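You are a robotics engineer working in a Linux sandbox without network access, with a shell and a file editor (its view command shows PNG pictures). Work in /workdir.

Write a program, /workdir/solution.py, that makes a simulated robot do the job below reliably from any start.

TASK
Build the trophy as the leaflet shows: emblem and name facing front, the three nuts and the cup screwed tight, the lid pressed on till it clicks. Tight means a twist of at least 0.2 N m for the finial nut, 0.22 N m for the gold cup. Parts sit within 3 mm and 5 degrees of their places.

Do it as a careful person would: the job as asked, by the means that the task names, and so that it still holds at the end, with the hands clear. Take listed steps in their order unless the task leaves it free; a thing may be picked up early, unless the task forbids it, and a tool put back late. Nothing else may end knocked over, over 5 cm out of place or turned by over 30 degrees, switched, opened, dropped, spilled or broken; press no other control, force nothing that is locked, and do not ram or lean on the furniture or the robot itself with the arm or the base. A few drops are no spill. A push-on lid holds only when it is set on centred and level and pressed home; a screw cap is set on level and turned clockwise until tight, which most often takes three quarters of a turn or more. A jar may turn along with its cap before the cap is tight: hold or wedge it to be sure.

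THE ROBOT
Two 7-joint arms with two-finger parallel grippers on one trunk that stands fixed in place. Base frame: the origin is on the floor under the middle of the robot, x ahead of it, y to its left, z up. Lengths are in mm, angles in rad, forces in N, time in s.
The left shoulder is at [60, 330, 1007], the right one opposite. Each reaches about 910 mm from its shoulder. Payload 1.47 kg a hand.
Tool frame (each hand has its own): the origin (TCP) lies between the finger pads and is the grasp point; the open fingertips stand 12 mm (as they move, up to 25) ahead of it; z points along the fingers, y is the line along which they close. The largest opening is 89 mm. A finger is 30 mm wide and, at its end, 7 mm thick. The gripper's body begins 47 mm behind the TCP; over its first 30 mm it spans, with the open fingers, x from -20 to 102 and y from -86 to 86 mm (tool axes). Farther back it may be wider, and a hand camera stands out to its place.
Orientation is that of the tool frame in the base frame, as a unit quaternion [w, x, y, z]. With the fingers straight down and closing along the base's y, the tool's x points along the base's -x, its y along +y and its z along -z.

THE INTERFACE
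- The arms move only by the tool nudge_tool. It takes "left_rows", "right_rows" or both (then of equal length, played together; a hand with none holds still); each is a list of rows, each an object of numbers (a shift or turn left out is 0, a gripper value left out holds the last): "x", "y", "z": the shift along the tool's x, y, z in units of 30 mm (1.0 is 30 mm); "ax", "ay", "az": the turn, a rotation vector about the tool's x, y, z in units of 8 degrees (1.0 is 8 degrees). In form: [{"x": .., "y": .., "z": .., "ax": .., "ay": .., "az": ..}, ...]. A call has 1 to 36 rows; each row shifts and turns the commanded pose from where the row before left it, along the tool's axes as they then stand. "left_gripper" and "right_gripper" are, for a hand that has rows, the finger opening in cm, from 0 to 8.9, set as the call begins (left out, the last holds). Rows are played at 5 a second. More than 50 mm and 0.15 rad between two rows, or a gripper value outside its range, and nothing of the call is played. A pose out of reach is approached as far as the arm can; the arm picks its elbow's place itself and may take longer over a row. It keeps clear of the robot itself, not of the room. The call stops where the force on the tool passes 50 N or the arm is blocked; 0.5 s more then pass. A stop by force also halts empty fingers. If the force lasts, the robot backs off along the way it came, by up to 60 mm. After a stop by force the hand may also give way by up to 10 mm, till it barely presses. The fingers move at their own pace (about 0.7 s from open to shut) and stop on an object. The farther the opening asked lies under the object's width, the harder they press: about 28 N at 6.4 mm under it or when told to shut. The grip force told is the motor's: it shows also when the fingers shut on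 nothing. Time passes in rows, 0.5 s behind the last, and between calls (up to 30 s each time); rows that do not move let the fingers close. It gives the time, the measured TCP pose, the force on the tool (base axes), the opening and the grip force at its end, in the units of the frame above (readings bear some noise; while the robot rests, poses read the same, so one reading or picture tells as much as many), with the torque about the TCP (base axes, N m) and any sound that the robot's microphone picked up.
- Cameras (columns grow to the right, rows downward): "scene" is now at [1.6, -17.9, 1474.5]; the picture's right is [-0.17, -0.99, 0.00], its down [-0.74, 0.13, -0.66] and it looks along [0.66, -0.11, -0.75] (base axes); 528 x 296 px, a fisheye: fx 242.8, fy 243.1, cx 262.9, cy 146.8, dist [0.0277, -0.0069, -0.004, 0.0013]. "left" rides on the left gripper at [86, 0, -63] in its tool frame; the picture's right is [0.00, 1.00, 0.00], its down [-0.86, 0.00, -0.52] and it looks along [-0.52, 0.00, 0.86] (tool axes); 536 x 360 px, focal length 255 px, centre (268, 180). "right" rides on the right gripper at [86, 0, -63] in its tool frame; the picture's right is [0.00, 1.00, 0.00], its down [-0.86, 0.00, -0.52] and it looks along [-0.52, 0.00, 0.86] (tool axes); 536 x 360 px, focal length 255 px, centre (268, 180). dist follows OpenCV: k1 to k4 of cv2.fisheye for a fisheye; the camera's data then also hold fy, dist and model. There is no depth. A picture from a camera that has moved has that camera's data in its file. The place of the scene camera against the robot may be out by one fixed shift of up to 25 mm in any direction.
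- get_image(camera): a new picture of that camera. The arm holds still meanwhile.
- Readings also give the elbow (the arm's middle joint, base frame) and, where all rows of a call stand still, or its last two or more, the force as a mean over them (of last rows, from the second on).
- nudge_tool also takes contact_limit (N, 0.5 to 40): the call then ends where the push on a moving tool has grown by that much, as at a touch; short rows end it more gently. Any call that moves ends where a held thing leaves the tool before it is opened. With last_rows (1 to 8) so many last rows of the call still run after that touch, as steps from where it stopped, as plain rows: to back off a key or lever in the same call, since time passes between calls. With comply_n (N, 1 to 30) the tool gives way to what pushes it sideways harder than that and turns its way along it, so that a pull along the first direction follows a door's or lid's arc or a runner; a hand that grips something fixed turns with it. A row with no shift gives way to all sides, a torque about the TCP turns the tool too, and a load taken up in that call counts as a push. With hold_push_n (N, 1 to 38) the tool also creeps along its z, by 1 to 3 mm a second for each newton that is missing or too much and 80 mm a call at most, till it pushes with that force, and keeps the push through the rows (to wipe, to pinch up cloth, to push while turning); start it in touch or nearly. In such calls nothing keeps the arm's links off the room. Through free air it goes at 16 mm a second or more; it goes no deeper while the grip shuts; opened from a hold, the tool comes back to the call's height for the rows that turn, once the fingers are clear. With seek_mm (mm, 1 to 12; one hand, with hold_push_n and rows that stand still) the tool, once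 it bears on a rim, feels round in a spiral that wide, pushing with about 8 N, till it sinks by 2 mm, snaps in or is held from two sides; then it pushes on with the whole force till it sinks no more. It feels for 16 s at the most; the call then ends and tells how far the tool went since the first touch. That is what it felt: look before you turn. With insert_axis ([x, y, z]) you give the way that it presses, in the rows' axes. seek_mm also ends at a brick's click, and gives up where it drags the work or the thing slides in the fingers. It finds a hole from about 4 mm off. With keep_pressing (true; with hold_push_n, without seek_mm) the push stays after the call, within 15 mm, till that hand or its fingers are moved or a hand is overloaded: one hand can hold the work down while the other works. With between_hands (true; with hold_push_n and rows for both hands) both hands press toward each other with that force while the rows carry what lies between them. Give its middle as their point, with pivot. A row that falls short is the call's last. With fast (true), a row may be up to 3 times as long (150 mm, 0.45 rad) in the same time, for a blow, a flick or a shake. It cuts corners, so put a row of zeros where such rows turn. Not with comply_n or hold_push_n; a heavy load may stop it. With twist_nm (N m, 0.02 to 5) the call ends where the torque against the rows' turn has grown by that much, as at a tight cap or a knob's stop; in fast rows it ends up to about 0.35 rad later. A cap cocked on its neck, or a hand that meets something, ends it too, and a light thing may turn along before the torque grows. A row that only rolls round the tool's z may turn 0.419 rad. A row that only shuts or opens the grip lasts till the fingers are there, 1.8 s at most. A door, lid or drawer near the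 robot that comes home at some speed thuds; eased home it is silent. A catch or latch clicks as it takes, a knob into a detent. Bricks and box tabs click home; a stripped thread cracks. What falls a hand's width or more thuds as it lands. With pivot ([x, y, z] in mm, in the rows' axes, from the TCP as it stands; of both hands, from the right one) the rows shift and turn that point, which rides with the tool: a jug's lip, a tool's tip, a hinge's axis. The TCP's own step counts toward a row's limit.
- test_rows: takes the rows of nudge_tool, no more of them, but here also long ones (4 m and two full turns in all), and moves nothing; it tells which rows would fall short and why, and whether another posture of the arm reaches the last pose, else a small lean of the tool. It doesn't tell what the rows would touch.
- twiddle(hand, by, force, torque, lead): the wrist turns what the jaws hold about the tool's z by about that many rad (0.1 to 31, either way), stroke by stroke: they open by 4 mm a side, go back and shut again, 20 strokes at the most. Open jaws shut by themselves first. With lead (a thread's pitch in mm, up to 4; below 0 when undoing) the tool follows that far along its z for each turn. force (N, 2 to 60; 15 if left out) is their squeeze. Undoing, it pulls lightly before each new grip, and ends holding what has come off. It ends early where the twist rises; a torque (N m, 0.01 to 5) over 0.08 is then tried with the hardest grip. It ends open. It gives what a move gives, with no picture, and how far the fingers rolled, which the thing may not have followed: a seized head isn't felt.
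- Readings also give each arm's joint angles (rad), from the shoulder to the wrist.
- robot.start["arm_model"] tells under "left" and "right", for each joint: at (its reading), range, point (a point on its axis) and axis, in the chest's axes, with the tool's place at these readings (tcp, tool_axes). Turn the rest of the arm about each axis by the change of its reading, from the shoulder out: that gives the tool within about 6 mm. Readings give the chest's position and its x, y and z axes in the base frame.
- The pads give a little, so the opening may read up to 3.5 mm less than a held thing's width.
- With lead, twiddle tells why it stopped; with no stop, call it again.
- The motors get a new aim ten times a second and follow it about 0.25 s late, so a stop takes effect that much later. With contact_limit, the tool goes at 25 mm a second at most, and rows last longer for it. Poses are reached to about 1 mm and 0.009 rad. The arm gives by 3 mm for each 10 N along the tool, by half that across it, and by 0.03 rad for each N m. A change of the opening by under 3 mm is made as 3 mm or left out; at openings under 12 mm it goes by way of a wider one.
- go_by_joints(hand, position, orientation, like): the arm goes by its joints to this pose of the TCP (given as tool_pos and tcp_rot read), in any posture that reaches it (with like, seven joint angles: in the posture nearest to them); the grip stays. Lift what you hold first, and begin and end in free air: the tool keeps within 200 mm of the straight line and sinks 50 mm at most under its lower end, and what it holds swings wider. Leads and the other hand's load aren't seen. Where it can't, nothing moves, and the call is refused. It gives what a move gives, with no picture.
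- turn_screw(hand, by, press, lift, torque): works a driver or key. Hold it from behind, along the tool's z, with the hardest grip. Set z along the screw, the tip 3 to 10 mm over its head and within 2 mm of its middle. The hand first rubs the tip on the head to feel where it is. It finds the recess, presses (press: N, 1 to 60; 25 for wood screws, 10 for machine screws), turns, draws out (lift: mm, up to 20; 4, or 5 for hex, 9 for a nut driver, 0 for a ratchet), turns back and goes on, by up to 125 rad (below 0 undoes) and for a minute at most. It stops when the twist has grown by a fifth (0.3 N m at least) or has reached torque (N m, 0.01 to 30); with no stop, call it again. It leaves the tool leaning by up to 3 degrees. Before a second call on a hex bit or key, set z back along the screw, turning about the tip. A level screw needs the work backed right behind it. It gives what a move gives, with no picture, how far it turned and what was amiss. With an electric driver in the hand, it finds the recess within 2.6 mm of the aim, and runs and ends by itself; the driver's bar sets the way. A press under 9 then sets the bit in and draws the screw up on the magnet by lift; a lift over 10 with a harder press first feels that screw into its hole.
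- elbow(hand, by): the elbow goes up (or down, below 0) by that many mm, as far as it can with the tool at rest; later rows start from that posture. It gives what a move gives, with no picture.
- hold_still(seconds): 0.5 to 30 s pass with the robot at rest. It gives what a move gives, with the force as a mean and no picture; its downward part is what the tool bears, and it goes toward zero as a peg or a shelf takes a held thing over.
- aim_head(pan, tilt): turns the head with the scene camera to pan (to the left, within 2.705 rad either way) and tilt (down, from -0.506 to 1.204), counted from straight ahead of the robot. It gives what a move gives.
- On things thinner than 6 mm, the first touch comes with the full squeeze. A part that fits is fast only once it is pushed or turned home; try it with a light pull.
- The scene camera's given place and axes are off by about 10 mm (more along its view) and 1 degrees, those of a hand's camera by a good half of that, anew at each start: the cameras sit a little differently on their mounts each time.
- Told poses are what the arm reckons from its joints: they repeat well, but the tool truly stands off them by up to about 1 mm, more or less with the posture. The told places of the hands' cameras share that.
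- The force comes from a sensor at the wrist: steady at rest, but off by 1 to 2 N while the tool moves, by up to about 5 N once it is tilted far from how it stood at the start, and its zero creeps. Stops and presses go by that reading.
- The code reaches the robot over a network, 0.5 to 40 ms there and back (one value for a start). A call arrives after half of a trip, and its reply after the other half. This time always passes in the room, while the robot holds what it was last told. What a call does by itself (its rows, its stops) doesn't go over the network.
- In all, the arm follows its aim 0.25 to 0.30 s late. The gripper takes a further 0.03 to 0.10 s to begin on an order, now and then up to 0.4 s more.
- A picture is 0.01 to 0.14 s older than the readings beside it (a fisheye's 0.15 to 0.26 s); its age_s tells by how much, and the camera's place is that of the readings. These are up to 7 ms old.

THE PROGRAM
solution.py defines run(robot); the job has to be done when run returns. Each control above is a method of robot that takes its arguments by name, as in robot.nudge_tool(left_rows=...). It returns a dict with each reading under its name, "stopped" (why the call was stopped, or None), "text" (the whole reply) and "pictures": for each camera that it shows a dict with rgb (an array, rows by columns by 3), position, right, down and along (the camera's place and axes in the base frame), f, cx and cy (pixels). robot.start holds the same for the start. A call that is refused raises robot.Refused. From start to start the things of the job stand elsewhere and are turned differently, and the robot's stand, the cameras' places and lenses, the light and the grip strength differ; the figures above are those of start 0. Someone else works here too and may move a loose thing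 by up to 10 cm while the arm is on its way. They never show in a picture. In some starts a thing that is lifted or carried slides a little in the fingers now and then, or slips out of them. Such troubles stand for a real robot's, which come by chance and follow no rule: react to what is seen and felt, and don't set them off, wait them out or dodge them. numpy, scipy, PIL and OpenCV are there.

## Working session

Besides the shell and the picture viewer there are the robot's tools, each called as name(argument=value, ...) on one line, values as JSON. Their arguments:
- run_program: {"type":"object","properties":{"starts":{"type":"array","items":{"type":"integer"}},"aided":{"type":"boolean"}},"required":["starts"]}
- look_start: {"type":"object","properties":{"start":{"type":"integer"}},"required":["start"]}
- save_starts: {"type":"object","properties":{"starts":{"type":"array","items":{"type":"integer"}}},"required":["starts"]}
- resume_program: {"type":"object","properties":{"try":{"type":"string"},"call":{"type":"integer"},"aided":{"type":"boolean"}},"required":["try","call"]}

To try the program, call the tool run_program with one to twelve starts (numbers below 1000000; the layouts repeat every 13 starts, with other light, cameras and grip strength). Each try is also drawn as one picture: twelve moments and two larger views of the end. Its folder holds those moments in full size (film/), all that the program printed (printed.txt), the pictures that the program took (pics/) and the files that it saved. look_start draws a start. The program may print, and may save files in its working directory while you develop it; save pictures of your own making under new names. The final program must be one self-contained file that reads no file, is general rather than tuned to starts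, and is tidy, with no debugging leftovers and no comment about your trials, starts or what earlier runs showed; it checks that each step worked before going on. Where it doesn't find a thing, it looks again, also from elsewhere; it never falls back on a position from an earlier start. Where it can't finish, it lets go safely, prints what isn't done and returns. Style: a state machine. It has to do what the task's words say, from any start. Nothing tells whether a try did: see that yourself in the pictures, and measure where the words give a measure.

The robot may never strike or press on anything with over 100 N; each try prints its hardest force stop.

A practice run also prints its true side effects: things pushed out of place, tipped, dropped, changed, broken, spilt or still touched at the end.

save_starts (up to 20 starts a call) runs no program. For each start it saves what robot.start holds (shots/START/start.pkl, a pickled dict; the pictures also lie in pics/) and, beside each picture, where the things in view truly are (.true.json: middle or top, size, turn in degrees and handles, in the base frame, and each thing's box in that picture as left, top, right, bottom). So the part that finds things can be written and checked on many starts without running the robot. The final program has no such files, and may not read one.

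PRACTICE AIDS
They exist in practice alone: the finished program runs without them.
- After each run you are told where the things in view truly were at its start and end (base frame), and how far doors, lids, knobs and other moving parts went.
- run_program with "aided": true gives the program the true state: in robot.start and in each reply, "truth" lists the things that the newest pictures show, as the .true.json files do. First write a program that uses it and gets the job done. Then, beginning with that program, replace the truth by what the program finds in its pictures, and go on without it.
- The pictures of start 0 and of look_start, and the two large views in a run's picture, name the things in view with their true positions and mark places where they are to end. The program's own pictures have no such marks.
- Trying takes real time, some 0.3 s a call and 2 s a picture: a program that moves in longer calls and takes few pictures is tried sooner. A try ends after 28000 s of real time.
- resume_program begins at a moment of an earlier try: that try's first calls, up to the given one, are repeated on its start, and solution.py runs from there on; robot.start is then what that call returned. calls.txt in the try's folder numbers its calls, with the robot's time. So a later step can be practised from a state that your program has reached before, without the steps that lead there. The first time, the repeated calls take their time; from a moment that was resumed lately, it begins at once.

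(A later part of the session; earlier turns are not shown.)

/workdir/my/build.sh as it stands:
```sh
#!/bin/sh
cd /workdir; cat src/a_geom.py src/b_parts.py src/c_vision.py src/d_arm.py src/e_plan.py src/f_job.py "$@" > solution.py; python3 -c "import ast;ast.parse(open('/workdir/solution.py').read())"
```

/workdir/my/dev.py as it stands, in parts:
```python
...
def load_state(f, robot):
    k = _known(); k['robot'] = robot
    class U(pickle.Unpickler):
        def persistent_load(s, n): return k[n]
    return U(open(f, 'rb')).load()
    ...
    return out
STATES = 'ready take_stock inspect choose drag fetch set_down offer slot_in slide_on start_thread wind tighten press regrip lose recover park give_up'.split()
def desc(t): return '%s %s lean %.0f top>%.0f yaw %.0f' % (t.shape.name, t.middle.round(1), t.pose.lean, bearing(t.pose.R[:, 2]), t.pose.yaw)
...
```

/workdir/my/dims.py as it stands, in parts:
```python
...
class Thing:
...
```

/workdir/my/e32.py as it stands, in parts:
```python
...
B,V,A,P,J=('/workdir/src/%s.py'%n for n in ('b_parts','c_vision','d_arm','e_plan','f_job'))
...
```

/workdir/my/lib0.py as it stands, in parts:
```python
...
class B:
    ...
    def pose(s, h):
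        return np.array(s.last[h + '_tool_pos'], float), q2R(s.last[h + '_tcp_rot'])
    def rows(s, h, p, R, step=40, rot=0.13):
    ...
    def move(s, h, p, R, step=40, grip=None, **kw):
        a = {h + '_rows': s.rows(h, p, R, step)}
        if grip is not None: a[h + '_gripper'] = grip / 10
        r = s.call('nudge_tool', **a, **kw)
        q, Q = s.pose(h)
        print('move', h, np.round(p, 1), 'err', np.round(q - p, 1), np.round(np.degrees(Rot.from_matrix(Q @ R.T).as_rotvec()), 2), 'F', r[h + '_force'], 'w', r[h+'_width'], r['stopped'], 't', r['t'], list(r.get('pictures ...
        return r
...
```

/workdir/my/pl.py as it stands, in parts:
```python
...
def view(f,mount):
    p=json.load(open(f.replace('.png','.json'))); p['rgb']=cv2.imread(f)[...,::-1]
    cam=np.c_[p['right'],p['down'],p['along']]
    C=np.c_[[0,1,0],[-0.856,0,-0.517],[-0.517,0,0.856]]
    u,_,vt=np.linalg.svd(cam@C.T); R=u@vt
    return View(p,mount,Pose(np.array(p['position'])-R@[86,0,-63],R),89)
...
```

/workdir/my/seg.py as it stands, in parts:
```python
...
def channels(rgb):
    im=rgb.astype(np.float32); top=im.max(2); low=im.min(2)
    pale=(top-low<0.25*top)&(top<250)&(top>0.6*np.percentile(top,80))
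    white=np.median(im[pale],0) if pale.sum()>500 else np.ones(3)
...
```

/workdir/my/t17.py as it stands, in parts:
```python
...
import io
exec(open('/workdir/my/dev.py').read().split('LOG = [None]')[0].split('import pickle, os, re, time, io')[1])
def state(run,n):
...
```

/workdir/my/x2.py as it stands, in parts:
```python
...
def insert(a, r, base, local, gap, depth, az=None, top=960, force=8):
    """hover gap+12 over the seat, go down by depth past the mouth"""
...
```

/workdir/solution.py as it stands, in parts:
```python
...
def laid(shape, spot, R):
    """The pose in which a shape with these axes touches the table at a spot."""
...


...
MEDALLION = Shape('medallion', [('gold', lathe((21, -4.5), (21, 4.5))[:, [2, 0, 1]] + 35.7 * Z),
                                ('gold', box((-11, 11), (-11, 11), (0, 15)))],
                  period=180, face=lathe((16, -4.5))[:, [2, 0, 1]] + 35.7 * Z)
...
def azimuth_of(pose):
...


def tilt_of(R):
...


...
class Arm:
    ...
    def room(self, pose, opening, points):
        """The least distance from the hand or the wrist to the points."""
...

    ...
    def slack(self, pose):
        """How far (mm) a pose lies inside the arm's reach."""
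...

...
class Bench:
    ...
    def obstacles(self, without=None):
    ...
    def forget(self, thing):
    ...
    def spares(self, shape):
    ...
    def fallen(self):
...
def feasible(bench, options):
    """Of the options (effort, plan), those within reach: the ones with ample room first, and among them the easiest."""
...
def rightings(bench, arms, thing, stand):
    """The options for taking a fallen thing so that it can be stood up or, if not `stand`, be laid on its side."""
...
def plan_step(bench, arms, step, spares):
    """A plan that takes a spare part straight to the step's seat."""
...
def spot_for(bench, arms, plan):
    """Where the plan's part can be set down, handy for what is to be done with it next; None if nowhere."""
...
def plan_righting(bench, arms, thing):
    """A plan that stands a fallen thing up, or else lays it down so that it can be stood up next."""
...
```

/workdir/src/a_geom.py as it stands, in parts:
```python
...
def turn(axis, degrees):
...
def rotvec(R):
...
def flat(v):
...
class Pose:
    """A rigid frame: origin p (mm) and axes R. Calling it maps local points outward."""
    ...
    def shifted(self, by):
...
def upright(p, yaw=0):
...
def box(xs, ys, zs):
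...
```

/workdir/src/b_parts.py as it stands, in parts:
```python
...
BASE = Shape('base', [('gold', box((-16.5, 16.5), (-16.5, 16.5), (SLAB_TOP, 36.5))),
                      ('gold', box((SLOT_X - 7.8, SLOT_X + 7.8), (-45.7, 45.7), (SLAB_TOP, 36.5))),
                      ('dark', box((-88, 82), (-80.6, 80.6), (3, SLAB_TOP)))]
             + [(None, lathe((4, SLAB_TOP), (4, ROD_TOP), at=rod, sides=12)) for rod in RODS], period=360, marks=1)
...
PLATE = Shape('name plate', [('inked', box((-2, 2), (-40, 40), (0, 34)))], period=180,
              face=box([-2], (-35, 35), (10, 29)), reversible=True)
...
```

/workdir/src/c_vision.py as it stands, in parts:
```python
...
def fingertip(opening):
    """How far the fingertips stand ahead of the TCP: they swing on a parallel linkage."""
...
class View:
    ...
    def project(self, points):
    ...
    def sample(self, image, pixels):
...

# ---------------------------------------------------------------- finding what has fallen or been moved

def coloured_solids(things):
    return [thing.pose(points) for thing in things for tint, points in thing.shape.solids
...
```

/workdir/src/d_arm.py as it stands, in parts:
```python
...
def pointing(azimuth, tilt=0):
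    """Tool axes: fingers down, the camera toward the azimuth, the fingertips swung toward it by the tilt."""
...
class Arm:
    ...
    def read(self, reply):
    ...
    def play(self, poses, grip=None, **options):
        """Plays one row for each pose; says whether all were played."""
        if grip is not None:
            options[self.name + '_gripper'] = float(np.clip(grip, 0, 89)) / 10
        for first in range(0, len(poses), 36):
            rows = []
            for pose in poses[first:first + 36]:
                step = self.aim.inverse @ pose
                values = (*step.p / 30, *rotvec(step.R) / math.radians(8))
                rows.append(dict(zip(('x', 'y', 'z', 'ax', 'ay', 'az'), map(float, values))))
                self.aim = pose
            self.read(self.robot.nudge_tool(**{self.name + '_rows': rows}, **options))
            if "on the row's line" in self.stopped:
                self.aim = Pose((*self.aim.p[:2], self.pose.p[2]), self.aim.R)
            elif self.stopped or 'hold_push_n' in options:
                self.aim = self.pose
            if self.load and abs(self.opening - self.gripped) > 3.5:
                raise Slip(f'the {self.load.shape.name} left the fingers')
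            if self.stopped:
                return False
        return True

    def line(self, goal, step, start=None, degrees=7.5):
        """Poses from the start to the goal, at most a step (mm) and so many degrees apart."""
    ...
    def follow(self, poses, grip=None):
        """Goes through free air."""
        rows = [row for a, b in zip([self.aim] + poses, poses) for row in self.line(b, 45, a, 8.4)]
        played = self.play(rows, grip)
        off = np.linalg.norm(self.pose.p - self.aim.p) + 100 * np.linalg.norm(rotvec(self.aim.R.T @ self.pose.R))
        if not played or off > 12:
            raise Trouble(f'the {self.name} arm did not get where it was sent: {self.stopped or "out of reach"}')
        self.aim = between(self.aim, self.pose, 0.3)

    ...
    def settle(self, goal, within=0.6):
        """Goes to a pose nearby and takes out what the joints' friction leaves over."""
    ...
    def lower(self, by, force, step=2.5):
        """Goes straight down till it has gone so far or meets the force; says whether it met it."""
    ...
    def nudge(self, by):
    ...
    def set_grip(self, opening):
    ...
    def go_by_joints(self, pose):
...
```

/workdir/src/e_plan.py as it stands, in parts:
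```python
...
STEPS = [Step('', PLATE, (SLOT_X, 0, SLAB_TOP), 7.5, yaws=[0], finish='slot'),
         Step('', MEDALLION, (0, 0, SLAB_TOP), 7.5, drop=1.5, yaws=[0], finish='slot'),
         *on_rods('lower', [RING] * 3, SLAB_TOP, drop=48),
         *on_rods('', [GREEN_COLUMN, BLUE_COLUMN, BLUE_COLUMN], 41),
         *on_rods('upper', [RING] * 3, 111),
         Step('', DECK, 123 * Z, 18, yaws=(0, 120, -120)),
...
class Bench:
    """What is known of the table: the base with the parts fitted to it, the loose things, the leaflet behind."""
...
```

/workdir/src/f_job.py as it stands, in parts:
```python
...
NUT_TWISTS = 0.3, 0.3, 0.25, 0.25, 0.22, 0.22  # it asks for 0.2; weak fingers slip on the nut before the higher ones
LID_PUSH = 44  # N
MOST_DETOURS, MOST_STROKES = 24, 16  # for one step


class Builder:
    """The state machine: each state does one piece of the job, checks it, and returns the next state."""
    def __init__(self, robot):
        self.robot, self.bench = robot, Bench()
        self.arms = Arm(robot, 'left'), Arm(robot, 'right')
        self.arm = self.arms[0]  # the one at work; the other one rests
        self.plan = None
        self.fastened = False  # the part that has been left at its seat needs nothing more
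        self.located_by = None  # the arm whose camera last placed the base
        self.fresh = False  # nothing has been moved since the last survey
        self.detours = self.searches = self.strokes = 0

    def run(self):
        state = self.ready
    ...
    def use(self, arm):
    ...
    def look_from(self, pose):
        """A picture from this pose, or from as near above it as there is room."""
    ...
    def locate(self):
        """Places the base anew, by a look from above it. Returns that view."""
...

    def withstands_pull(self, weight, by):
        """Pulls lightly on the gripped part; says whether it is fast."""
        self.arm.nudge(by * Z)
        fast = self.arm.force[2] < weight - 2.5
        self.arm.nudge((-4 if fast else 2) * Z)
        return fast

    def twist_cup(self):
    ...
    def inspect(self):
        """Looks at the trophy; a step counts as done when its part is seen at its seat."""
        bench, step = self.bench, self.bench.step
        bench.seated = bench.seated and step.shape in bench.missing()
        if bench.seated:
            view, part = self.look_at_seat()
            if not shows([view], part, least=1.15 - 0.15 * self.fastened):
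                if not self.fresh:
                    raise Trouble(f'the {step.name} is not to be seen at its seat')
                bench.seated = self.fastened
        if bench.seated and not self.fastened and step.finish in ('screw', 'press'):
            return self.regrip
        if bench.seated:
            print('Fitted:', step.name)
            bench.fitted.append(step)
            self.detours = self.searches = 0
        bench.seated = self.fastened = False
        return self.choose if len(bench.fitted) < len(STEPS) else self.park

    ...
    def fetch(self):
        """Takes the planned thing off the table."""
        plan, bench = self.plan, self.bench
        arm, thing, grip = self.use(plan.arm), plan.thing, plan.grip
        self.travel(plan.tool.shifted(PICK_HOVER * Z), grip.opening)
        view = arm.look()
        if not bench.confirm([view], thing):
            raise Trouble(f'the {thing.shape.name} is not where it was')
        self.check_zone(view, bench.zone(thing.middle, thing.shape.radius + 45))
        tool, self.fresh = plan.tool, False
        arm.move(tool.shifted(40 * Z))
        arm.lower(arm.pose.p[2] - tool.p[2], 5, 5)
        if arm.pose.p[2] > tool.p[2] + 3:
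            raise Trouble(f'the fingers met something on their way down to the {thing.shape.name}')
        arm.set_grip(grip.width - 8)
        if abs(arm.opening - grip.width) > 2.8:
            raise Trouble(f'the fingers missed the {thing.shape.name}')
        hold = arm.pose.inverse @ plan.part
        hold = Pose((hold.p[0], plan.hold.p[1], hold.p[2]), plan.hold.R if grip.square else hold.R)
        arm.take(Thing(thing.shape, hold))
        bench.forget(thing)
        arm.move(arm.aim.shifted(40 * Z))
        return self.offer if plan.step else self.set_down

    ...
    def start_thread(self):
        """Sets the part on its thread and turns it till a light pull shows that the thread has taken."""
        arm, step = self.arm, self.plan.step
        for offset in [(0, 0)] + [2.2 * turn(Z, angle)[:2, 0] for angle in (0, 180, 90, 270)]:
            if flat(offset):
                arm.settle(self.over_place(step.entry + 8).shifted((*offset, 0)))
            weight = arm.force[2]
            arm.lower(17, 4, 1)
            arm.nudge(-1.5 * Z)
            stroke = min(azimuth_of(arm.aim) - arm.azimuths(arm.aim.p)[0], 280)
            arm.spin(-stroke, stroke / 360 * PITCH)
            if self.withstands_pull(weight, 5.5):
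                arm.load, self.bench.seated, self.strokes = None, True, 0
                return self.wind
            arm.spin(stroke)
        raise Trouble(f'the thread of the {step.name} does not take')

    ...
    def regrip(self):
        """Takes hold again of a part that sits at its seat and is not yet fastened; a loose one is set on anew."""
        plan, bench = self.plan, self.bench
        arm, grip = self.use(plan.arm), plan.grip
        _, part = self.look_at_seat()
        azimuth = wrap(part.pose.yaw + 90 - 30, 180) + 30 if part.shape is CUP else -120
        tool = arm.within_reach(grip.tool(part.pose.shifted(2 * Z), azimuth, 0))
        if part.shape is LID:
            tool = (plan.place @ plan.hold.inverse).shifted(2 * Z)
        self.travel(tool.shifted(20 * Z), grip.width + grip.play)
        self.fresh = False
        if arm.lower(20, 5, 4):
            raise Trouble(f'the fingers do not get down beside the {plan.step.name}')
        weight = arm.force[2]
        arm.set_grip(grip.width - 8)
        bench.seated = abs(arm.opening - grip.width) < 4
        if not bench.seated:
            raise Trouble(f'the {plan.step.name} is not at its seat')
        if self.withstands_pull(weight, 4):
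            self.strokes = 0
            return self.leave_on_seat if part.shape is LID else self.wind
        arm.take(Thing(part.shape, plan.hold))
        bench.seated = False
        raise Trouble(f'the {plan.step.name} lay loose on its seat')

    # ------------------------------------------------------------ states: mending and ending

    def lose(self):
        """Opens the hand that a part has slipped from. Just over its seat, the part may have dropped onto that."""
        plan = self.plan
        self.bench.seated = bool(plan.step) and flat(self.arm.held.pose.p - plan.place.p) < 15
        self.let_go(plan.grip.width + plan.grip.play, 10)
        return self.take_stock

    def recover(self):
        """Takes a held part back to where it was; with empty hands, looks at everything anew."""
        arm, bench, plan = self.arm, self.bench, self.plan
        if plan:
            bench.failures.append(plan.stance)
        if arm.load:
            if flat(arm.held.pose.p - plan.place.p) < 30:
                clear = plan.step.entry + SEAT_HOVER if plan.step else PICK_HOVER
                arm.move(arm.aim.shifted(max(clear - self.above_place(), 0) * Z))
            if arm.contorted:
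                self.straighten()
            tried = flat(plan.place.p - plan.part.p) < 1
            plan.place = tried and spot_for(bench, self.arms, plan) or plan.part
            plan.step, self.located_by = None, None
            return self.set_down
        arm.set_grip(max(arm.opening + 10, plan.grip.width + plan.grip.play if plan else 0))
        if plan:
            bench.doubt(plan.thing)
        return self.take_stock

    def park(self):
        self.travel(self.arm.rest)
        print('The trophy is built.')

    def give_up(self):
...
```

```bash
cd /workdir; cat my/ed.py; python3 - <<'E'
import sys; sys.path.insert(0,'my')
import re
def sub(f,a,b):
    s=open(f).read(); assert s.count(a)==1,(s.count(a),a); open(f,'w').write(s.replace(a,b))
J='src/f_job.py'
sub(J,'''    def withstands_pull(self, weight, by):
        """Pulls lightly on the gripped part; says whether it is fast."""
        self.arm.nudge(by * Z)
        fast = self.arm.force[2] < weight - 2.5
        self.arm.nudge((-4 if fast else 2) * Z)
        return fast
''','''    def withstands_pull(self):
        """Pulls lightly on the gripped part; says whether it is fast."""
        arm, height = self.arm, self.arm.pose.p[2]
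        arm.nudge(7 * Z)
        fast = arm.pose.p[2] < height + 1.5
        if fast:
            arm.nudge(-5.5 * Z)
        return fast
''')
sub(J,'''            weight = arm.force[2]
            arm.lower(17, 4, 1)
''','''            arm.lower(17, 4, 1)
''')
sub(J,"if self.withstands_pull(weight, 5.5):","if self.withstands_pull():")
sub(J,'''        weight = arm.force[2]
        arm.set_grip(grip.width - 8)
        bench.seated''','''        arm.set_grip(grip.width - 8)
        bench.seated''')
sub(J,"if self.withstands_pull(weight, 4):","if self.withstands_pull():")
sub(J,"return self.choose if len(bench.fitted) < len(STEPS) else self.park","return self.choose if len(bench.fitted) < len(STEPS) else self.check_plate")
E
ls runs/030_start39/s0* | tail -4; tail -12 runs/030_start39/log.txt | cut -c1-160;  sed -n '60,200p' runs/031_start110/calls.txt | awk '{printf "%s:%s:%s ", $1,$2,substr($4,1,2)}'; grep -h -A9 "^== regrip" runs/*/log.txt | grep " F " | cut -c1-130 | head -30
```

```text
def sub(f, a, b, n=1):
    s=open(f).read(); assert s.count(a)>=1, (f,a); assert n==0 or s.count(a)==n,(f,a,s.count(a)); open(f,'w').write(s.replace(a,b))
def cut(f, a, b, new):
    s=open(f).read(); i=s.index(a); j=s.index(b,i) if b else len(s); open(f,'w').write(s[:i]+new+s[j:])
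runs/030_start39/s0674_inspect.pkl
runs/030_start39/s0676_choose.pkl
runs/030_start39/s0682_offer.pkl
runs/030_start39/s0695_inspect.pkl
692 nu r rows=1 > [636.0, -53.5, 1026.1] F [-2.6, -0.8, 17.1] Mz -0.03 w 14.4 t 1393.4 heard: snap
693 nu r rows=2 > [636.2, -53.4, 1026.1] F [0.3, 2.2, 1.4] Mz 0.03 w 14.4 t 1394.3 
694 nu r rows=1 gripp=2.46 > [636.3, -54.6, 1026.2] F [0.2, 0.2, -0.2] Mz -0.01 w 24.4 t 1395.3 
695 nu r rows=2 > [636.1, -54.5, 1045.9] F [0.1, 0.4, -0.5] Mz -0.01 w 24.4 t 1396.3 
== inspect [18]  
696 nu r rows=3 gripp=8.9 > [634.8, -54.6, 1080.9] F [0.1, 0.7, -0.2] Mz -0.03 w 88.8 t 1397.6 
697 picture right
    locate deck 0.83/132 at [635.5 -54.6 897. ] yaw -0.1 lean 0.0 moved [-0.2 -0.2  0. ] [([635.0, -54.0, 897.0], -90.0, 0)]
    shows lid 0.92/123 at [ 636.1  -53.6 1002.7] yaw -165.1 lean 0.0 moved [0.6 1.  0. ] 
== park [19]  
698 nu r rows=16 > [591.0, -519.9, 1019.8] F [-0.3, 0.1, -0.5] Mz -0.01 w 88.8 t 1401.6 
END real 2647 cpu 83
60:127.8:nu 61:131.4:nu 62:131.4:ge 63:132.3:nu 64:136.3:nu 65:136.3:ge 66:137.2:nu 67:141.2:nu 68:141.2:ge 69:146.9:nu 70:151.4:nu 71:151.4:ge 72:152.2:nu 73:154.6:nu 74:155.8:nu 75:157.0:nu 76:159.7:nu 77:160.7:nu 78:163.4:nu 79:164.4:nu 80:165.8:nu 81:166.8:nu 82:170.0:nu 83:170.1:ge 84:174.2:nu 85:174.2:ge 86:175.1:nu 87:179.1:nu 88:179.1:ge 89:183.9:nu 90:187.5:nu 91:187.5:ge 92:188.4:nu 93:190.6:nu 94:192.3:nu 95:193.5:nu 96:194.5:nu 97:195.5:nu 98:198.1:nu 99:199.1:nu 100:200.5:nu 101:201.5:nu 102:205.1:nu 103:205.1:ge 104:209.0:nu 105:209.0:ge 106:212.9:nu 107:212.9:ge 108:216.7:nu 109:219.0:go 110:224.2:nu 111:224.2:ge 112:229.2:nu 113:229.3:ge 114:231.0:nu 115:232.5:nu 116:233.7:nu 117:238.3:nu 118:239.1:nu 119:239.9:nu 120:240.7:nu 121:241.6:nu 122:242.6:nu 123:244.2:nu 124:248.0:nu 125:248.0:ge 126:251.9:nu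 127:256.7:nu 128:256.7:ge 129:261.0:nu 130:261.0:ge 131:262.1:nu 132:264.3:nu 133:265.3:nu 134:266.4:nu 135:271.7:nu 136:271.7:ge 137:272.6:nu 138:273.4:nu 139:274.1:nu 140:274.9:nu 141:275.7:nu 142:276.5:nu 143:277.3:nu 144:280.7:nu 145:281.9:nu 146:282.9:nu 147:283.7:nu 148:285.9:nu 149:285.9:ge 150:289.9:nu 151:289.9:ge 152:290.9:nu 153:293.1:nu 154:294.2:nu 155:295.4:nu 156:299.8:nu 157:300.8:nu 158:301.6:nu 159:302.7:nu 160:306.9:nu 161:306.9:ge 162:309.4:nu 163:309.4:ge 164:312.1:nu 165:312.1:ge 166:317.0:nu 167:317.0:ge 168:319.8:nu 169:319.8:ge 170:321.5:nu 171:321.5:ge 172:324.0:nu 173:325.8:nu 174:325.8:ge 175:328.3:nu 176:328.3:ge 177:331.1:nu 178:331.2:ge 179:336.1:nu 180:336.1:ge 181:338.8:nu 182:338.8:ge 183:340.5:nu 184:340.5:ge 185:345.1:nu 186:348.7:nu 187:348.7:ge 188:352.8:nu 189:352.8:ge 190:357.0:nu 191:357.0:ge 192:363.6:nu 193:363.6:ge 194:365.6:nu 195:365.6:ge 196:368.1:nu 197:368.1:ge 198:370.0:nu 199:370.0:ge 200:372.0:nu 402 nu l rows=15 > [439.9, 329.8, 1041.1] F [-0.3, -0.5, 0.2] Mz -0.01 w 88.4 t 796.3
403 nu r rows=18 gripp=3.57 > [693.1, -54.6, 922.9] F [-0.3, 0.3, 0.9] Mz 0.0 w 36.0 t 800.6
404 nu r rows=5 conta=5 > [693.5, -55.2, 902.7] F [-0.3, 0.1, 0.8] Mz 0.01 w 36.0 t 802.1
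405 nu r rows=16 gripp=3.37 > [693.6, -54.5, 902.5] F [-0.4, 0.0, 1.2] Mz 0.01 w 32.8 t 805.9
406 nu r rows=16 twist=0.13 gripp=0.57 > [693.0, -55.2, 903.2] F [-0.1, 1.0, 0.9] Mz -0.06 w 25.6 t 807.6 stopped in row 5 (right 
407 tw r by=2 force=25 torqu=0.32 lead=1.25 > [692.9, -55.5, 903.5] F [-0.4, -0.1, 0.5] Mz 0.0 w 38.7 t 817.0 fingers rolled: 2.00
408 tw r by=2 force=25 torqu=0.32 lead=1.25 > [693.1, -55.0, 903.2] F [-0.4, 0.1, 1.0] Mz 0.0 w 39.3 t 826.6 fingers rolled: 2.007
441 nu l rows=15 > [439.7, 330.1, 1039.3] F [-0.4, -0.1, -0.2] Mz 0.0 w 88.4 t 896.5
442 nu r rows=19 gripp=3.57 > [693.2, -55.9, 922.2] F [-0.5, 0.4, 0.6] Mz 0.01 w 36.0 t 901.1
443 nu r rows=5 conta=5 > [693.3, -55.9, 902.2] F [-0.8, 0.0, 0.9] Mz 0.0 w 36.0 t 903.5
444 nu r rows=16 gripp=3.37 > [693.5, -55.9, 901.8] F [-0.7, -0.2, 0.9] Mz 0.01 w 32.8 t 907.2
445 nu r rows=16 twist=0.13 gripp=0.57 > [692.6, -55.2, 901.8] F [-1.9, 0.0, 0.6] Mz -0.06 w 25.6 t 908.9 stopped in row 5 (right 
446 tw r by=2 force=25 torqu=0.32 lead=1.25 > [693.8, -56.0, 901.3] F [-0.3, -0.1, 0.6] Mz 0.01 w 38.7 t 918.3 fingers rolled: 2.0
447 tw r by=2 force=25 torqu=0.32 lead=1.25 > [693.3, -55.0, 900.7] F [-0.4, -0.1, 1.1] Mz 0.01 w 39.3 t 927.4 fingers rolled: 2.0
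480 nu l rows=15 > [439.6, 330.0, 1039.3] F [-0.2, -0.4, 0.1] Mz -0.01 w 88.4 t 996.8
481 nu r rows=19 gripp=3.57 > [694.7, -55.5, 922.2] F [0.0, 0.0, 0.1] Mz 0.0 w 35.6 t 1001.2
482 nu r rows=5 conta=5 > [694.0, -55.2, 901.4] F [-0.3, 0.2, 0.2] Mz 0.0 w 35.6 t 1002.8
483 nu r rows=16 gripp=3.37 > [694.2, -55.5, 901.5] F [-0.1, 0.1, 0.9] Mz 0.01 w 32.4 t 1006.6
484 nu r rows=16 twist=0.13 gripp=0.57 > [693.9, -55.6, 901.4] F [-1.0, -0.1, 0.3] Mz -0.06 w 25.6 t 1008.3 stopped in row 5 (righ
485 tw r by=2 force=25 torqu=0.32 lead=1.25 > [692.8, -56.0, 900.6] F [-0.3, 0.1, 0.4] Mz 0.0 w 38.7 t 1017.6 fingers rolled: 2.00
486 tw r by=2 force=25 torqu=0.32 lead=1.25 > [693.2, -54.9, 900.5] F [-0.2, 0.1, 0.2] Mz 0.0 w 39.3 t 1027.3 fingers rolled: 2.00
519 nu l rows=15 > [439.8, 330.1, 1039.9] F [0.0, -0.6, -0.2] Mz 0.0 w 88.4 t 1097.1
520 nu r rows=19 gripp=3.57 > [693.0, -56.1, 921.3] F [0.2, 0.2, 0.6] Mz 0.01 w 35.6 t 1101.5
521 nu r rows=5 conta=5 > [692.8, -55.6, 900.8] F [0.1, 0.0, 0.5] Mz 0.01 w 35.6 t 1103.3
522 nu r rows=16 gripp=3.37 > [693.0, -55.7, 901.2] F [0.4, 0.1, 1.0] Mz 0.0 w 32.4 t 1107.0
523 nu r rows=16 twist=0.13 gripp=0.57 > [693.1, -55.3, 901.2] F [0.6, -0.3, 0.9] Mz -0.12 w 25.6 t 1108.7 stopped in row 5 (right
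524 tw r by=2 force=25 torqu=0.32 lead=1.25 > [694.1, -54.8, 901.1] F [0.0, -0.2, 0.3] Mz 0.02 w 38.7 t 1118.0 fingers rolled: 2.0
525 tw r by=2 force=25 torqu=0.32 lead=1.25 > [692.8, -55.5, 900.8] F [-0.2, -0.3, 0.5] Mz 0.01 w 39.3 t 1127.7 fingers rolled: 2.
558 nu l rows=15 > [439.9, 329.8, 1040.9] F [-0.1, 0.0, -0.3] Mz 0.0 w 88.4 t 1197.4
559 nu r rows=18 gripp=3.57 > [692.5, -55.3, 922.1] F [-0.1, 0.2, 0.3] Mz 0.01 w 35.2 t 1201.7
```

```bash
cd /workdir; python3 - <<'E'
import sys; sys.path.insert(0,'my')
from ed import *
J='src/f_job.py'
sub(J,'''    # ------------------------------------------------------------ states: mending and ending
''','''    # ------------------------------------------------------------ states: mending and ending

    def check_plate(self):
        """Looks whether a jolt has tipped the name plate in its slot."""
        if self.located_by is not self.use(self.arms[1]):
            self.locate()
        seat = self.bench.seat(STEPS[0])
        self.plate_lean = lean_in_slot(self.look_from(seat @ PLATE_ENDS @ Pose(-65 * Z)), seat)
        return self.park if abs(self.plate_lean) < 5 else self.right_plate

    def right_plate(self):
        """Takes the name plate by its ends, from under the deck's edge, and rocks it upright on its foot."""
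        arm, seat = self.arm, self.bench.seat(STEPS[0])
        self.detours += 6
        if self.detours > MOST_DETOURS:
            return self.give_up
        tool = seat @ Pose(R=turn(Y, math.copysign(TIPPED, self.plate_lean))) @ PLATE_ENDS
        arm.settle(tool @ Pose(-30 * Z))
        clear = arm.play(arm.line(tool, 4), contact_limit=4)
        if clear:
            arm.set_grip(76)
            arm.move(seat @ PLATE_ENDS)
            arm.set_grip(89)
        arm.move(arm.aim @ Pose(-60 * Z))
        return self.check_plate
''')
sub(J,'''        self.detours = self.searches = self.strokes = 0

    def run''','''        self.plate_lean = None
        self.detours = self.searches = self.strokes = 0

    def run''')
sub(J,'''LID_PUSH = 44  # N
''','''LID_PUSH = 44  # N
TIPPED = 11  # degrees: as far as the slot lets the name plate lean
PLATE_ENDS = Pose(30 * Z, pointing(0, 52)) @ Pose((0, 0, 7 - fingertip(80)))  # the tool on the plate's ends
''')
s=open('src/c_vision.py').read()
sub('src/c_vision.py','''

# ---------------------------------------------------------------- finding what has fallen''','''

def lean_in_slot(view, seat):
    """By how many degrees the name plate leans back, from where its top edge stands out against the dark base."""
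    xs = np.arange(-10, 14, 0.25)
    pixels = view.project(seat(box(xs, range(-24, 25, 3), [PLATE.height])))
    gold = view.sample(view.channels['gold'], pixels).reshape(len(xs), -1).mean(1)
    return math.degrees((xs[np.gradient(gold).argmin()] - PLATE.points[:, 0].max()) / PLATE.height)


# ---------------------------------------------------------------- finding what has fallen''')
sub('my/dev.py','regrip lose','regrip check_plate right_plate lose')
E
cat > my/x.py <<'E'

_stock = Builder.take_stock
def _first(self):
    Builder.take_stock = _stock
    _rev = Bench.review
    def review(b, views):
        Bench.review = _rev
        _rev(b, views)
        if b.base is None: b.base = Thing(BASE, upright((635, -56, 740)))
        b.fitted = [STEPS[0]]
        b.loose = [t for t in b.loose if t.shape is not PLATE and flat(t.pose.p - b.base.pose.p) > 110]
        _rev(b, views)
    Bench.review = review
    return _stock(self)
Builder.ready = lambda self: (self.arms[0].move(self.arms[0].aim.shifted(130 * Z)), self.arms[0].go_by_joints(self.arms[0].rest), lambda: _first(self))[-1]
HOOK = lambda b: None
E
my/build.sh my/dev.py my/x.py
```

```text
(no output)
```

resume_program(try="031_start110", call=158, aided=true)

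```text
start 110: the program ran to its end; ended at 325 s after 24 calls; force stops 0; side effects: none; picture: runs/037_start110/film.png
truly, at the start (base frame, mm): gold ring middle [603.0, 119.0, 746.0], turned -94.0 degrees; gold ring middle [581.0, 41.0, 746.0], turned -86.0 degrees; blue column middle [752.0, 128.0, 775.0], turned -76.0 degrees; gold ring middle [618.0, 195.0, 746.0], turned -92.0 degrees; gold ring middle [682.0, 200.0, 746.0], turned -111.0 degrees; blue column middle [742.0, 202.0, 775.0], turned -79.0 degrees; gold ring middle [594.0, 271.0, 746.0], turned -87.0 degrees; gold ring middle [725.0, 310.0, 746.0], turned -69.0 degrees; green column middle [753.0, 251.0, 775.0], turned -87.0 degrees; emblem medallion middle [736.0, 372.0, 768.0], turned -99.0 degrees; name plate middle [650.0, 392.0, 763.0], turned -70.0 degrees; trophy deck middle [871.0, -214.0, 774.0], turned -87.0 degrees; cup stem middle [728.0, -258.0, 753.0], turned -85.0 degrees; green collar middle [605.0, -339.0, 745.0], turned -85.0 degrees; finial nut middle [719.0, -174.0, 753.0], turned -55.0 degrees; finial nut middle [588.0, -155.0, 753.0], turned -65.0 degrees
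truly, at the end (base frame, mm): gold ring middle [603.0, 119.0, 746.0], turned -94.0 degrees; gold ring middle [682.0, 120.0, 746.0], turned -96.0 degrees; blue column middle [752.0, 128.0, 775.0], turned -76.0 degrees; gold ring middle [618.0, 195.0, 746.0], turned -92.0 degrees; gold ring middle [682.0, 200.0, 746.0], turned -111.0 degrees; blue column middle [742.0, 202.0, 775.0], turned -79.0 degrees; gold ring middle [594.0, 271.0, 746.0], turned -87.0 degrees; gold ring middle [725.0, 310.0, 746.0], turned -69.0 degrees; green column middle [753.0, 251.0, 775.0], turned -87.0 degrees; emblem medallion middle [638.0, -44.0, 804.0], turned -90.0 degrees; name plate middle [561.0, -53.0, 786.0], turned -90.0 degrees; trophy deck middle [871.0, -214.0, 774.0], turned -87.0 degrees; cup stem middle [728.0, -258.0, 753.0], turned -85.0 degrees; green collar middle [605.0, -339.0, 745.0], turned -85.0 degrees; finial nut middle [606.0, -240.0, 753.0], turned -66.0 degrees; finial nut middle [669.0, -197.0, 753.0], turned -86.0 degrees
Setback: the left arm did not get where it was sent: out of reach
Setback: the left arm did not get where it was sent: out of reach
Setback: the left arm did not get where it was sent: out of reach
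Setback: the left arm did not get where it was sent: out of reach
Setback: the left arm did not get where it was sent: out of reach
Setback: the left arm did not get where it was sent: out of reach
Setback: the left arm did not get where it was sent: out of reach
Setback: the left arm did not get where it was sent: out of reach
Setback: the left arm did not get where it was sent: out of reach
Setback: the left arm did not get where it was sent: out of reach
Setback: the left arm did not get where it was sent: out of reach
Setback: the left arm did not get where it was sent: out of reach
CAPPED
```

```bash
cd /workdir; R=$(ls -d runs/*110 | tail -1); echo $R; grep -v " nu \| picture" $R/log.txt | cut -c1-250; tail -22 $R/log.txt | cut -c1-120
```

```text
runs/037_start110
== recover [0]  
== take_stock [0]  
!! TROUBLE the left arm did not get where it was sent: out of reach
== recover [0]  
== take_stock [0]  
!! TROUBLE the left arm did not get where it was sent: out of reach
== recover [0]  
== take_stock [0]  
!! TROUBLE the left arm did not get where it was sent: out of reach
== recover [0]  
== take_stock [0]  
!! TROUBLE the left arm did not get where it was sent: out of reach
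== recover [0]  
== take_stock [0]  
!! TROUBLE the left arm did not get where it was sent: out of reach
== recover [0]  
== take_stock [0]  
!! TROUBLE the left arm did not get where it was sent: out of reach
== recover [0]  
== take_stock [0]  
!! TROUBLE the left arm did not get where it was sent: out of reach
== recover [0]  
== take_stock [0]  
!! TROUBLE the left arm did not get where it was sent: out of reach
== recover [0]  
== take_stock [0]  
!! TROUBLE the left arm did not get where it was sent: out of reach
== recover [0]  
== take_stock [0]  
!! TROUBLE the left arm did not get where it was sent: out of reach
== recover [0]  
== take_stock [0]  
!! TROUBLE the left arm did not get where it was sent: out of reach
== recover [0]  
!! CAPPED
END real 167 cpu 1
== take_stock [0]  
17 nu l rows=1 gripp=8.9 > [718.1, 401.5, 980.4] F [-0.3, 0.1, 0.1] Mz -0.01 w 88.9 t 319.9 
!! TROUBLE the left arm did not get where it was sent: out of reach
== recover [0]  
18 nu l rows=1 gripp=8.9 > [718.1, 401.5, 980.4] F [-0.2, 0.2, 0.1] Mz -0.02 w 88.9 t 320.7 
== take_stock [0]  
19 nu l rows=1 gripp=8.9 > [718.1, 401.5, 980.4] F [-0.3, 0.2, 0.0] Mz -0.02 w 88.9 t 321.5 
!! TROUBLE the left arm did not get where it was sent: out of reach
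== recover [0]  
20 nu l rows=1 gripp=8.9 > [718.1, 401.5, 980.4] F [-0.3, 0.1, 0.1] Mz -0.01 w 88.9 t 322.2 
== take_stock [0]  
21 nu l rows=1 gripp=8.9 > [718.1, 401.5, 980.4] F [-0.3, 0.2, 0.0] Mz -0.02 w 88.9 t 323.0 
!! TROUBLE the left arm did not get where it was sent: out of reach
== recover [0]  
22 nu l rows=1 gripp=8.9 > [718.1, 401.5, 980.4] F [-0.2, 0.2, 0.1] Mz -0.01 w 88.9 t 323.8 
== take_stock [0]  
23 nu l rows=1 gripp=8.9 > [718.1, 401.5, 980.4] F [-0.4, 0.1, 0.1] Mz -0.01 w 88.9 t 324.6 
!! TROUBLE the left arm did not get where it was sent: out of reach
== recover [0]  
24 nu l rows=1 gripp=8.9 > [718.1, 401.5, 980.4] F [-0.3, 0.2, 0.1] Mz -0.02 w 88.9 t 325.4 
!! CAPPED
END real 167 cpu 1
```

```bash
cd /workdir; head -12 runs/037_start110/log.txt | cut -c1-220; ls runs/037_start110; python3 - <<'E'
import sys; sys.path.insert(0,'/workdir')
import solution as S, numpy as np
import pickletools
sys.modules['__main__'].__dict__.update(S.__dict__)
import glob
for f in sorted(glob.glob('runs/037_start110/s*'))[:4]:
    if not f.endswith('pkl'): continue
    n,st,d=S.load_state(f,None); a=d['arms'][0]
    print(n,st,a.pose.p,a.aim.p,a.joints,S.azimuth_of(a.pose),S.tilt_of(a.pose.R),S.tilt_of(a.aim.R))
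E
```

```text
1 nu l rows=9 > [632.8, -52.6, 974.3] F [-0.4, 0.2, 0.0] Mz 0.01 w 14.8 t 303.8 left hand out of reach, approached as far as the arm can: row 8 (row 8: the arm is stretched; short by 15.0 mm and 0.0 rad)
== recover [0]  
2 nu l rows=1 gripp=2.48 > [632.8, -52.6, 974.4] F [-0.4, 0.4, 0.1] Mz 0.0 w 25.0 t 304.7 
== take_stock [0]  
3 nu l rows=16 gripp=8.9 > [717.5, 402.1, 979.7] F [-0.6, 0.0, -0.3] Mz 0.0 w 88.9 t 308.9 
!! TROUBLE the left arm did not get where it was sent: out of reach
== recover [0]  
4 nu l rows=1 gripp=8.9 > [718.1, 401.5, 980.3] F [-0.5, 0.2, 0.1] Mz -0.01 w 88.9 t 309.7 
== take_stock [0]  
5 nu l rows=1 gripp=8.9 > [718.1, 401.5, 980.4] F [-0.4, 0.1, 0.1] Mz -0.01 w 88.9 t 310.5 
!! TROUBLE the left arm did not get where it was sent: out of reach
== recover [0]  
calls.txt
film
film.png
log.txt
printed.txt
s0001_recover.pkl
s0002_take_stock.pkl
s0003_recover.pkl
s0004_take_stock.pkl
s0005_recover.pkl
s0006_take_stock.pkl
s0007_recover.pkl
s0008_take_stock.pkl
s0009_recover.pkl
s0010_take_stock.pkl
s0011_recover.pkl
s0012_take_stock.pkl
s0013_recover.pkl
s0014_take_stock.pkl
s0015_recover.pkl
s0016_take_stock.pkl
s0017_recover.pkl
s0018_take_stock.pkl
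s0019_recover.pkl
s0020_take_stock.pkl
s0021_recover.pkl
s0022_take_stock.pkl
s0023_recover.pkl
s0024_take_stock.pkl
solution.py
1 recover [632.8 -52.6 974.3] [ 635.   -53.6 1003.8] [0.574, 1.072, 0.075, 0.374, -0.065, 1.695, 2.169] 89.83797600778132 -0.08092594558405564 -0.0002292523522614831
2 take_stock [632.8 -52.6 974.4] [ 635.   -53.6 1003.8] [0.574, 1.072, 0.075, 0.375, -0.065, 1.695, 2.169] 89.83797600778132 -0.08092594558405564 -0.0002292523522614831
3 recover [717.5 402.1 979.7] [ 720.  400. 1010.] [-0.206, 0.307, 0.103, 1.833, -0.038, 0.457, 0.003] 5.117931643267184 31.244606311450706 31.0
4 take_stock [718.1 401.5 980.3] [ 720.  400. 1010.] [-0.206, 0.309, 0.103, 1.831, -0.038, 0.459, 0.003] 5.117931643267184 31.244606311450706 31.0
```

```bash
cd /workdir; python3 - <<'E'
import sys; sys.path.insert(0,'my')
from ed import *
A='src/d_arm.py'
sub(A,"elif self.stopped or 'hold_push_n' in options:","elif self.stopped or 'hold_push_n' in options or 'out of reach' in self.text:")
sub(A,'''        played = self.play(rows, grip)
        off = np.linalg.norm(self.pose.p - self.aim.p) + 100 * np.linalg.norm(rotvec(self.aim.R.T @ self.pose.R))
        if not played or off > 12:
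''','''        played = self.play(rows, grip)
        off = rows[-1].inverse @ self.pose
        if not played or np.linalg.norm(off.p) + 100 * np.linalg.norm(rotvec(off.R)) > 12:
            self.aim = self.pose
''')
sub('my/x.py','130 * Z','85 * Z')
E
my/build.sh my/dev.py my/x.py
```

```text
(no output)
```

resume_program(try="031_start110", call=158, aided=true)

```text
start 110: the program ran to its end; ended at 385 s after 40 calls; force stops 0; side effects: none; picture: runs/038_start110/film.png
truly, at the start (base frame, mm): gold ring middle [603.0, 119.0, 746.0], turned -94.0 degrees; gold ring middle [581.0, 41.0, 746.0], turned -86.0 degrees; blue column middle [752.0, 128.0, 775.0], turned -76.0 degrees; gold ring middle [618.0, 195.0, 746.0], turned -92.0 degrees; gold ring middle [682.0, 200.0, 746.0], turned -111.0 degrees; blue column middle [742.0, 202.0, 775.0], turned -79.0 degrees; gold ring middle [594.0, 271.0, 746.0], turned -87.0 degrees; gold ring middle [725.0, 310.0, 746.0], turned -69.0 degrees; green column middle [753.0, 251.0, 775.0], turned -87.0 degrees; emblem medallion middle [736.0, 372.0, 768.0], turned -99.0 degrees; name plate middle [650.0, 392.0, 763.0], turned -70.0 degrees; trophy deck middle [871.0, -214.0, 774.0], turned -87.0 degrees; cup stem middle [728.0, -258.0, 753.0], turned -85.0 degrees; green collar middle [605.0, -339.0, 745.0], turned -85.0 degrees; finial nut middle [719.0, -174.0, 753.0], turned -55.0 degrees; finial nut middle [588.0, -155.0, 753.0], turned -65.0 degrees
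truly, at the end (base frame, mm): gold ring middle [603.0, 119.0, 746.0], turned -94.0 degrees; gold ring middle [682.0, 120.0, 746.0], turned -96.0 degrees; blue column middle [752.0, 128.0, 775.0], turned -76.0 degrees; gold ring middle [618.0, 195.0, 746.0], turned -92.0 degrees; gold ring middle [682.0, 200.0, 746.0], turned -111.0 degrees; blue column middle [742.0, 202.0, 775.0], turned -79.0 degrees; gold ring middle [594.0, 271.0, 746.0], turned -87.0 degrees; gold ring middle [725.0, 310.0, 746.0], turned -69.0 degrees; green column middle [753.0, 251.0, 775.0], turned -87.0 degrees; emblem medallion middle [638.0, -44.0, 804.0], turned -90.0 degrees; name plate middle [561.0, -53.0, 786.0], turned -90.0 degrees; trophy deck middle [871.0, -214.0, 774.0], turned -87.0 degrees; cup stem middle [728.0, -258.0, 753.0], turned -85.0 degrees; green collar middle [605.0, -339.0, 745.0], turned -85.0 degrees; finial nut middle [719.0, -174.0, 753.0], turned -55.0 degrees; finial nut middle [606.0, -240.0, 753.0], turned -66.0 degrees
```

```bash
cd /workdir; R=$(ls -d runs/*110 | tail -1); echo $R; grep -v " nu \| picture" $R/log.txt | cut -c1-250; tail -12 $R/log.txt | cut -c1-120
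```

```text
runs/038_start110
2 go l posit=[590.0, 520.0, 1020.0] > [590.3, 520.3, 1020.2] F [-0.5, 0.2, 0.0] Mz 0.0 w 14.8 t 307.1 
== take_stock [0]  
    examine [826. 383. 755.] ['medallion'] -> None 
    examine [631. -32. 785.] ['medallion'] -> medallion [637.7 -43.6 805.2] lean 0 top>0 yaw 0 [('emblem medallion', [638.0, -44.0, 804.0], -90.0, 0)]
   stock 740 19 fallen ['medallion [637.7 -43.6 805.2] lean 0 top>0 yaw 0'] missing []
== inspect [1]  
== choose [1]  real 61
END real 61 cpu 18
    examine [826. 383. 755.] ['medallion'] -> None 
35 nu l rows=15 gripp=8.9 > [631.9, -17.9, 914.8] F [-0.4, 0.4, 0.1] Mz -0.01 w 88.9 t 376.5 
36 picture left
37 nu l rows=16 gripp=8.9 > [629.6, -31.0, 901.0] F [-0.4, 0.2, 0.0] Mz 0.01 w 88.9 t 381.2 
38 picture left
39 nu l rows=16 gripp=8.9 > [619.5, -39.2, 914.7] F [-0.7, 0.0, -0.2] Mz 0.0 w 88.9 t 385.1 
40 picture left
    examine [631. -32. 785.] ['medallion'] -> medallion [637.7 -43.6 805.2] lean 0 top>0 yaw 0 [('emblem medallion', [63
   stock 740 19 fallen ['medallion [637.7 -43.6 805.2] lean 0 top>0 yaw 0'] missing []
== inspect [1]  
== choose [1]  real 61
END real 61 cpu 18
```

```bash
cd /workdir; cat > my/t30.py <<'E'
import sys; sys.path.insert(0,'/workdir')
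import solution as S, numpy as np, time
sys.modules['__main__'].__dict__.update(S.__dict__)
n,st,d=S.load_state('/workdir/runs/038_start110/s0040_choose.pkl',None)
b,arms=d['bench'],d['arms']; t=b.fallen()[0]; print(b.base.pose.p,b.base.pose.yaw)
print(plan_righting(b,arms,t))
o=list(rightings(b,arms,t,True)); print(len(o))
ob=b.obstacles(t); rows=[]
for e,p in o:
    sl=min(p.arm.slack(p.tool),p.arm.slack(p.tool.shifted(55*Z)))
    rows.append((min(p.arm.room(p.tool.shifted(h*Z),p.grip.opening,ob) for h in (0,28,55)),sl,p.arm.name,p.grip.width,azimuth_of(p.tool),tilt_of(p.tool.R)))
for r in sorted(rows,reverse=True)[:15]: print('%.1f %.0f %s %.0f az %.0f tilt %.0f'%r)
f=list(feasible(b,o)); print('feasible',len(f))
for p in f[:5]: print(p.arm.name,p.grip.width,azimuth_of(p.tool),tilt_of(p.tool.R),spot_for(b,arms,p))
print(plan_step(b,arms,STEPS[1],[t]))
E
python3 my/t30.py; sed -n '184,300p' runs/031_start110/calls.txt | awk '{printf "%s:%s:%s ", $1,$2,substr($4,1,2)}'
```

```text
[635. -56. 740.] 0.0
None
144
11.1 -1 right 42 az -180 tilt 10
11.1 -1 left 42 az -180 tilt 10
7.6 -1 right 42 az -180 tilt 0
7.6 -1 left 42 az -180 tilt 0
4.8 -1 right 42 az -180 tilt 20
4.8 -1 left 42 az -180 tilt 20
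2.9 36 left 9 az -90 tilt 10
2.9 31 right 9 az -90 tilt 10
2.9 36 left 9 az 90 tilt -10
2.9 31 right 9 az 90 tilt -10
-1.3 52 right 9 az 90 tilt 0
-1.3 52 right 9 az -90 tilt 0
-1.3 10 left 9 az 90 tilt 0
-1.3 10 left 9 az -90 tilt 0
-1.7 79 right 9 az 90 tilt 30
feasible 0
None
184:340.5:ge 185:345.1:nu 186:348.7:nu 187:348.7:ge 188:352.8:nu 189:352.8:ge 190:357.0:nu 191:357.0:ge 192:363.6:nu 193:363.6:ge 194:365.6:nu 195:365.6:ge 196:368.1:nu 197:368.1:ge 198:370.0:nu 199:370.0:ge 200:372.0:nu 201:372.0:ge 202:374.1:nu 203:374.1:ge 204:378.2:nu 205:379.4:nu 206:379.5:ge 207:381.5:nu 208:381.5:ge 209:384.1:nu 210:384.2:ge 211:386.0:nu 212:386.0:ge 213:388.1:nu 214:388.1:ge 215:390.3:nu 216:390.3:ge 217:396.8:nu 218:396.8:ge 219:400.7:nu 220:400.7:ge 221:404.6:nu 222:404.6:ge 223:412.6:nu 224:412.6:ge 225:415.9:nu 226:416.0:ge 227:418.6:nu 228:418.7:ge 229:423.6:nu 230:423.6:ge 231:426.3:nu 232:426.3:ge 233:428.0:nu 234:428.0:ge 235:430.4:nu 236:432.2:nu 237:432.2:ge 238:434.7:nu 239:434.7:ge 240:437.4:nu 241:437.4:ge 242:442.4:nu 243:442.4:ge 244:445.2:nu 245:445.2:ge 246:446.9:nu 247:446.9:ge 248:451.6:nu 249:451.6:ge 250:454.9:nu 251:455.0:ge 252:458.6:nu 253:458.6:ge 254:463.6:nu 255:463.6:ge 256:466.5:nu 257:466.5:ge 258:468.2:nu 259:468.2:ge 260:470.7:nu 261:472.5:nu 262:472.5:ge 263:475.1:nu 264:475.1:ge 265:477.9:nu 266:477.9:ge 267:482.8:nu 268:482.9:ge 269:486.4:nu 270:486.4:ge 271:488.9:nu 272:488.9:ge 273:493.8:nu 274:493.8:ge 275:496.3:nu 276:496.3:ge 277:499.1:nu 278:499.1:ge 279:504.9:nu 280:504.9:ge 281:507.7:nu 282:507.7:ge 283:510.2:nu 284:510.2:ge 285:512.7:nu 286:514.5:nu 287:514.5:ge 288:517.0:nu 289:517.0:ge 290:519.8:nu 291:519.8:ge 292:522.1:nu 293:524.2:go 294:527.8:nu 295:527.9:ge 296:530.5:nu 297:530.5:ge 298:533.0:nu 299:533.1:ge 300:538.8:nu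 
```

```bash
cd /workdir; nproc; cat > my/t31.py <<'E'
import sys; sys.path.insert(0,'/workdir')
import solution as S, numpy as np, time
from multiprocessing import Pool
sys.modules['__main__'].__dict__.update(S.__dict__)
def one(a):
    k,mode,seed=a
    n,st,d=S.load_state('/workdir/runs/038_start110/s0040_choose.pkl',None)
    b,arms=d['bench'],d['arms']; b.fitted=STEPS[:k]; b.loose=[t for t in b.loose if t.shape is not MEDALLION]
    for s in STEPS[2:k+1]:
        b.forget(b.spares(s.shape)[0])
    sh=STEPS[k].shape; rng=np.random.default_rng(seed); deck=k>11
    lev=132.5 if deck else 36.5 if mode=='rim' else 29
    pts=np.vstack([t.skin for t in b.trophy]); tree=cKDTree(pts[pts[:,2]>740+lev+1])
    for _ in range(3000):
        xy=rng.uniform(-72,72,2) if mode!='rim' else rng.uniform(-15,15,2)
        if deck and flat(xy)>72: continue
        R=turn(Z,rng.uniform(-180,180) if mode!='rim' else rng.normal(0,8))@turn(Y,90*(mode=='lie'))
        t=Thing(sh,laid(sh,b.base.pose((*xy,lev)),R))
        if tree.query(t.skin)[0].min()>2: break
    else: return None
    b.loose.append(t); t0=time.process_time()
    p=plan_righting(b,arms,t)
    return p is not None,time.process_time()-t0,xy.round()
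cases=[(0,'lie'),(1,'rim'),(1,'stand'),(1,'lie'),(2,'stand'),(4,'stand'),(5,'stand'),(5,'lie'),(7,'stand'),(7,'lie'),(9,'stand'),(13,'stand'),(15,'stand'),(16,'stand')]
with Pool(4) as P:
    for k,m in cases:
        r=[x for x in P.map(one,[(k,m,s) for s in range(12)]) if x]
        print(STEPS[k].name,m,sum(x[0] for x in r),'/',len(r),'t %.0f'%max([x[1] for x in r]+[0]),[tuple(map(int,x[2])) for x in r if not x[0]][:6],flush=True)
E
OMP_NUM_THREADS=1 timeout 570 python3 my/t31.py
```

```text
2Traceback (most recent call last):
  File "/workdir/my/t31.py", line 27, in <module>
    r=[x for x in P.map(one,[(k,m,s) for s in range(12)]) if x]
                  ~~~~~^^^^^^^^^^^^^^^^^^^^^^^^^^^^^^^^^^
    return self._map_async(func, iterable, mapstar, chunksize).get()
           ~~~~~~~~~~~~~~~~~~~~~~~~~~~~~~~~~~~~~~~~~~~~~~~~~~~~~~~^^
    raise self._value
    put(task)
    ~~~^^^^^^
    self._send_bytes(_ForkingPickler.dumps(obj))
                     ~~~~~~~~~~~~~~~~~~~~~^^^^^
    cls(buf, protocol).dump(obj)
    ~~~~~~~~~~~~~~~~~~~~~~~^^^^^
_pickle.PicklingError: Can't pickle <function one at 0x7fec5b693740>: attribute lookup one on solution failed
```

```bash
cd /workdir; sed -i "s/^sys.modules\['__main__'\].__dict__.update(S.__dict__)/globals().update({k:v for k,v in S.__dict__.items() if k[:2]!='__'})/; s/Pool(4)/Pool(2)/" my/t31.py; OMP_NUM_THREADS=1 timeout 570 python3 my/t31.py
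```

```text
name plate lie 3 / 12 t 1 [(20, -33), (-3, -49), (64, 2), (44, 44), (25, -24), (18, 57)]
medallion rim 10 / 12 t 1 [(4, -7), (4, 12)]
medallion stand 11 / 12 t 1 [(23, -32)]
medallion lie 5 / 12 t 1 [(63, 45), (12, -58), (44, 44), (18, 57), (42, 53), (40, 31)]
lower rear ring stand 0 / 12 t 4 [(63, 45), (2, 65), (19, 67), (12, -58), (43, -47), (44, 44)]
lower left ring stand 0 / 12 t 5 [(63, 45), (2, 65), (19, 67), (12, -58), (43, -47), (44, 44)]
rear green column stand 12 / 12 t 6 []
rear green column lie 9 / 12 t 5 [(44, 44), (42, 53), (44, 53)]
left blue column stand 12 / 12 t 7 []
left blue column lie 9 / 12 t 6 [(44, 44), (42, 53), (44, 53)]
upper right ring stand 0 / 12 t 7 [(63, 45), (41, -44), (19, 67), (12, -58), (43, -47), (44, 44)]
right nut stand 0 / 12 t 4 [(20, -33), (2, 65), (-34, -29), (-60, -38), (-60, 15), (44, 44)]
stem stand 0 / 12 t 4 [(20, -33), (2, 65), (-59, 14), (-60, -38), (-60, 15), (44, 44)]
collar stand 0 / 12 t 4 [(20, -33), (2, 65), (-59, 14), (-60, -38), (-60, 15), (44, 44)]
```

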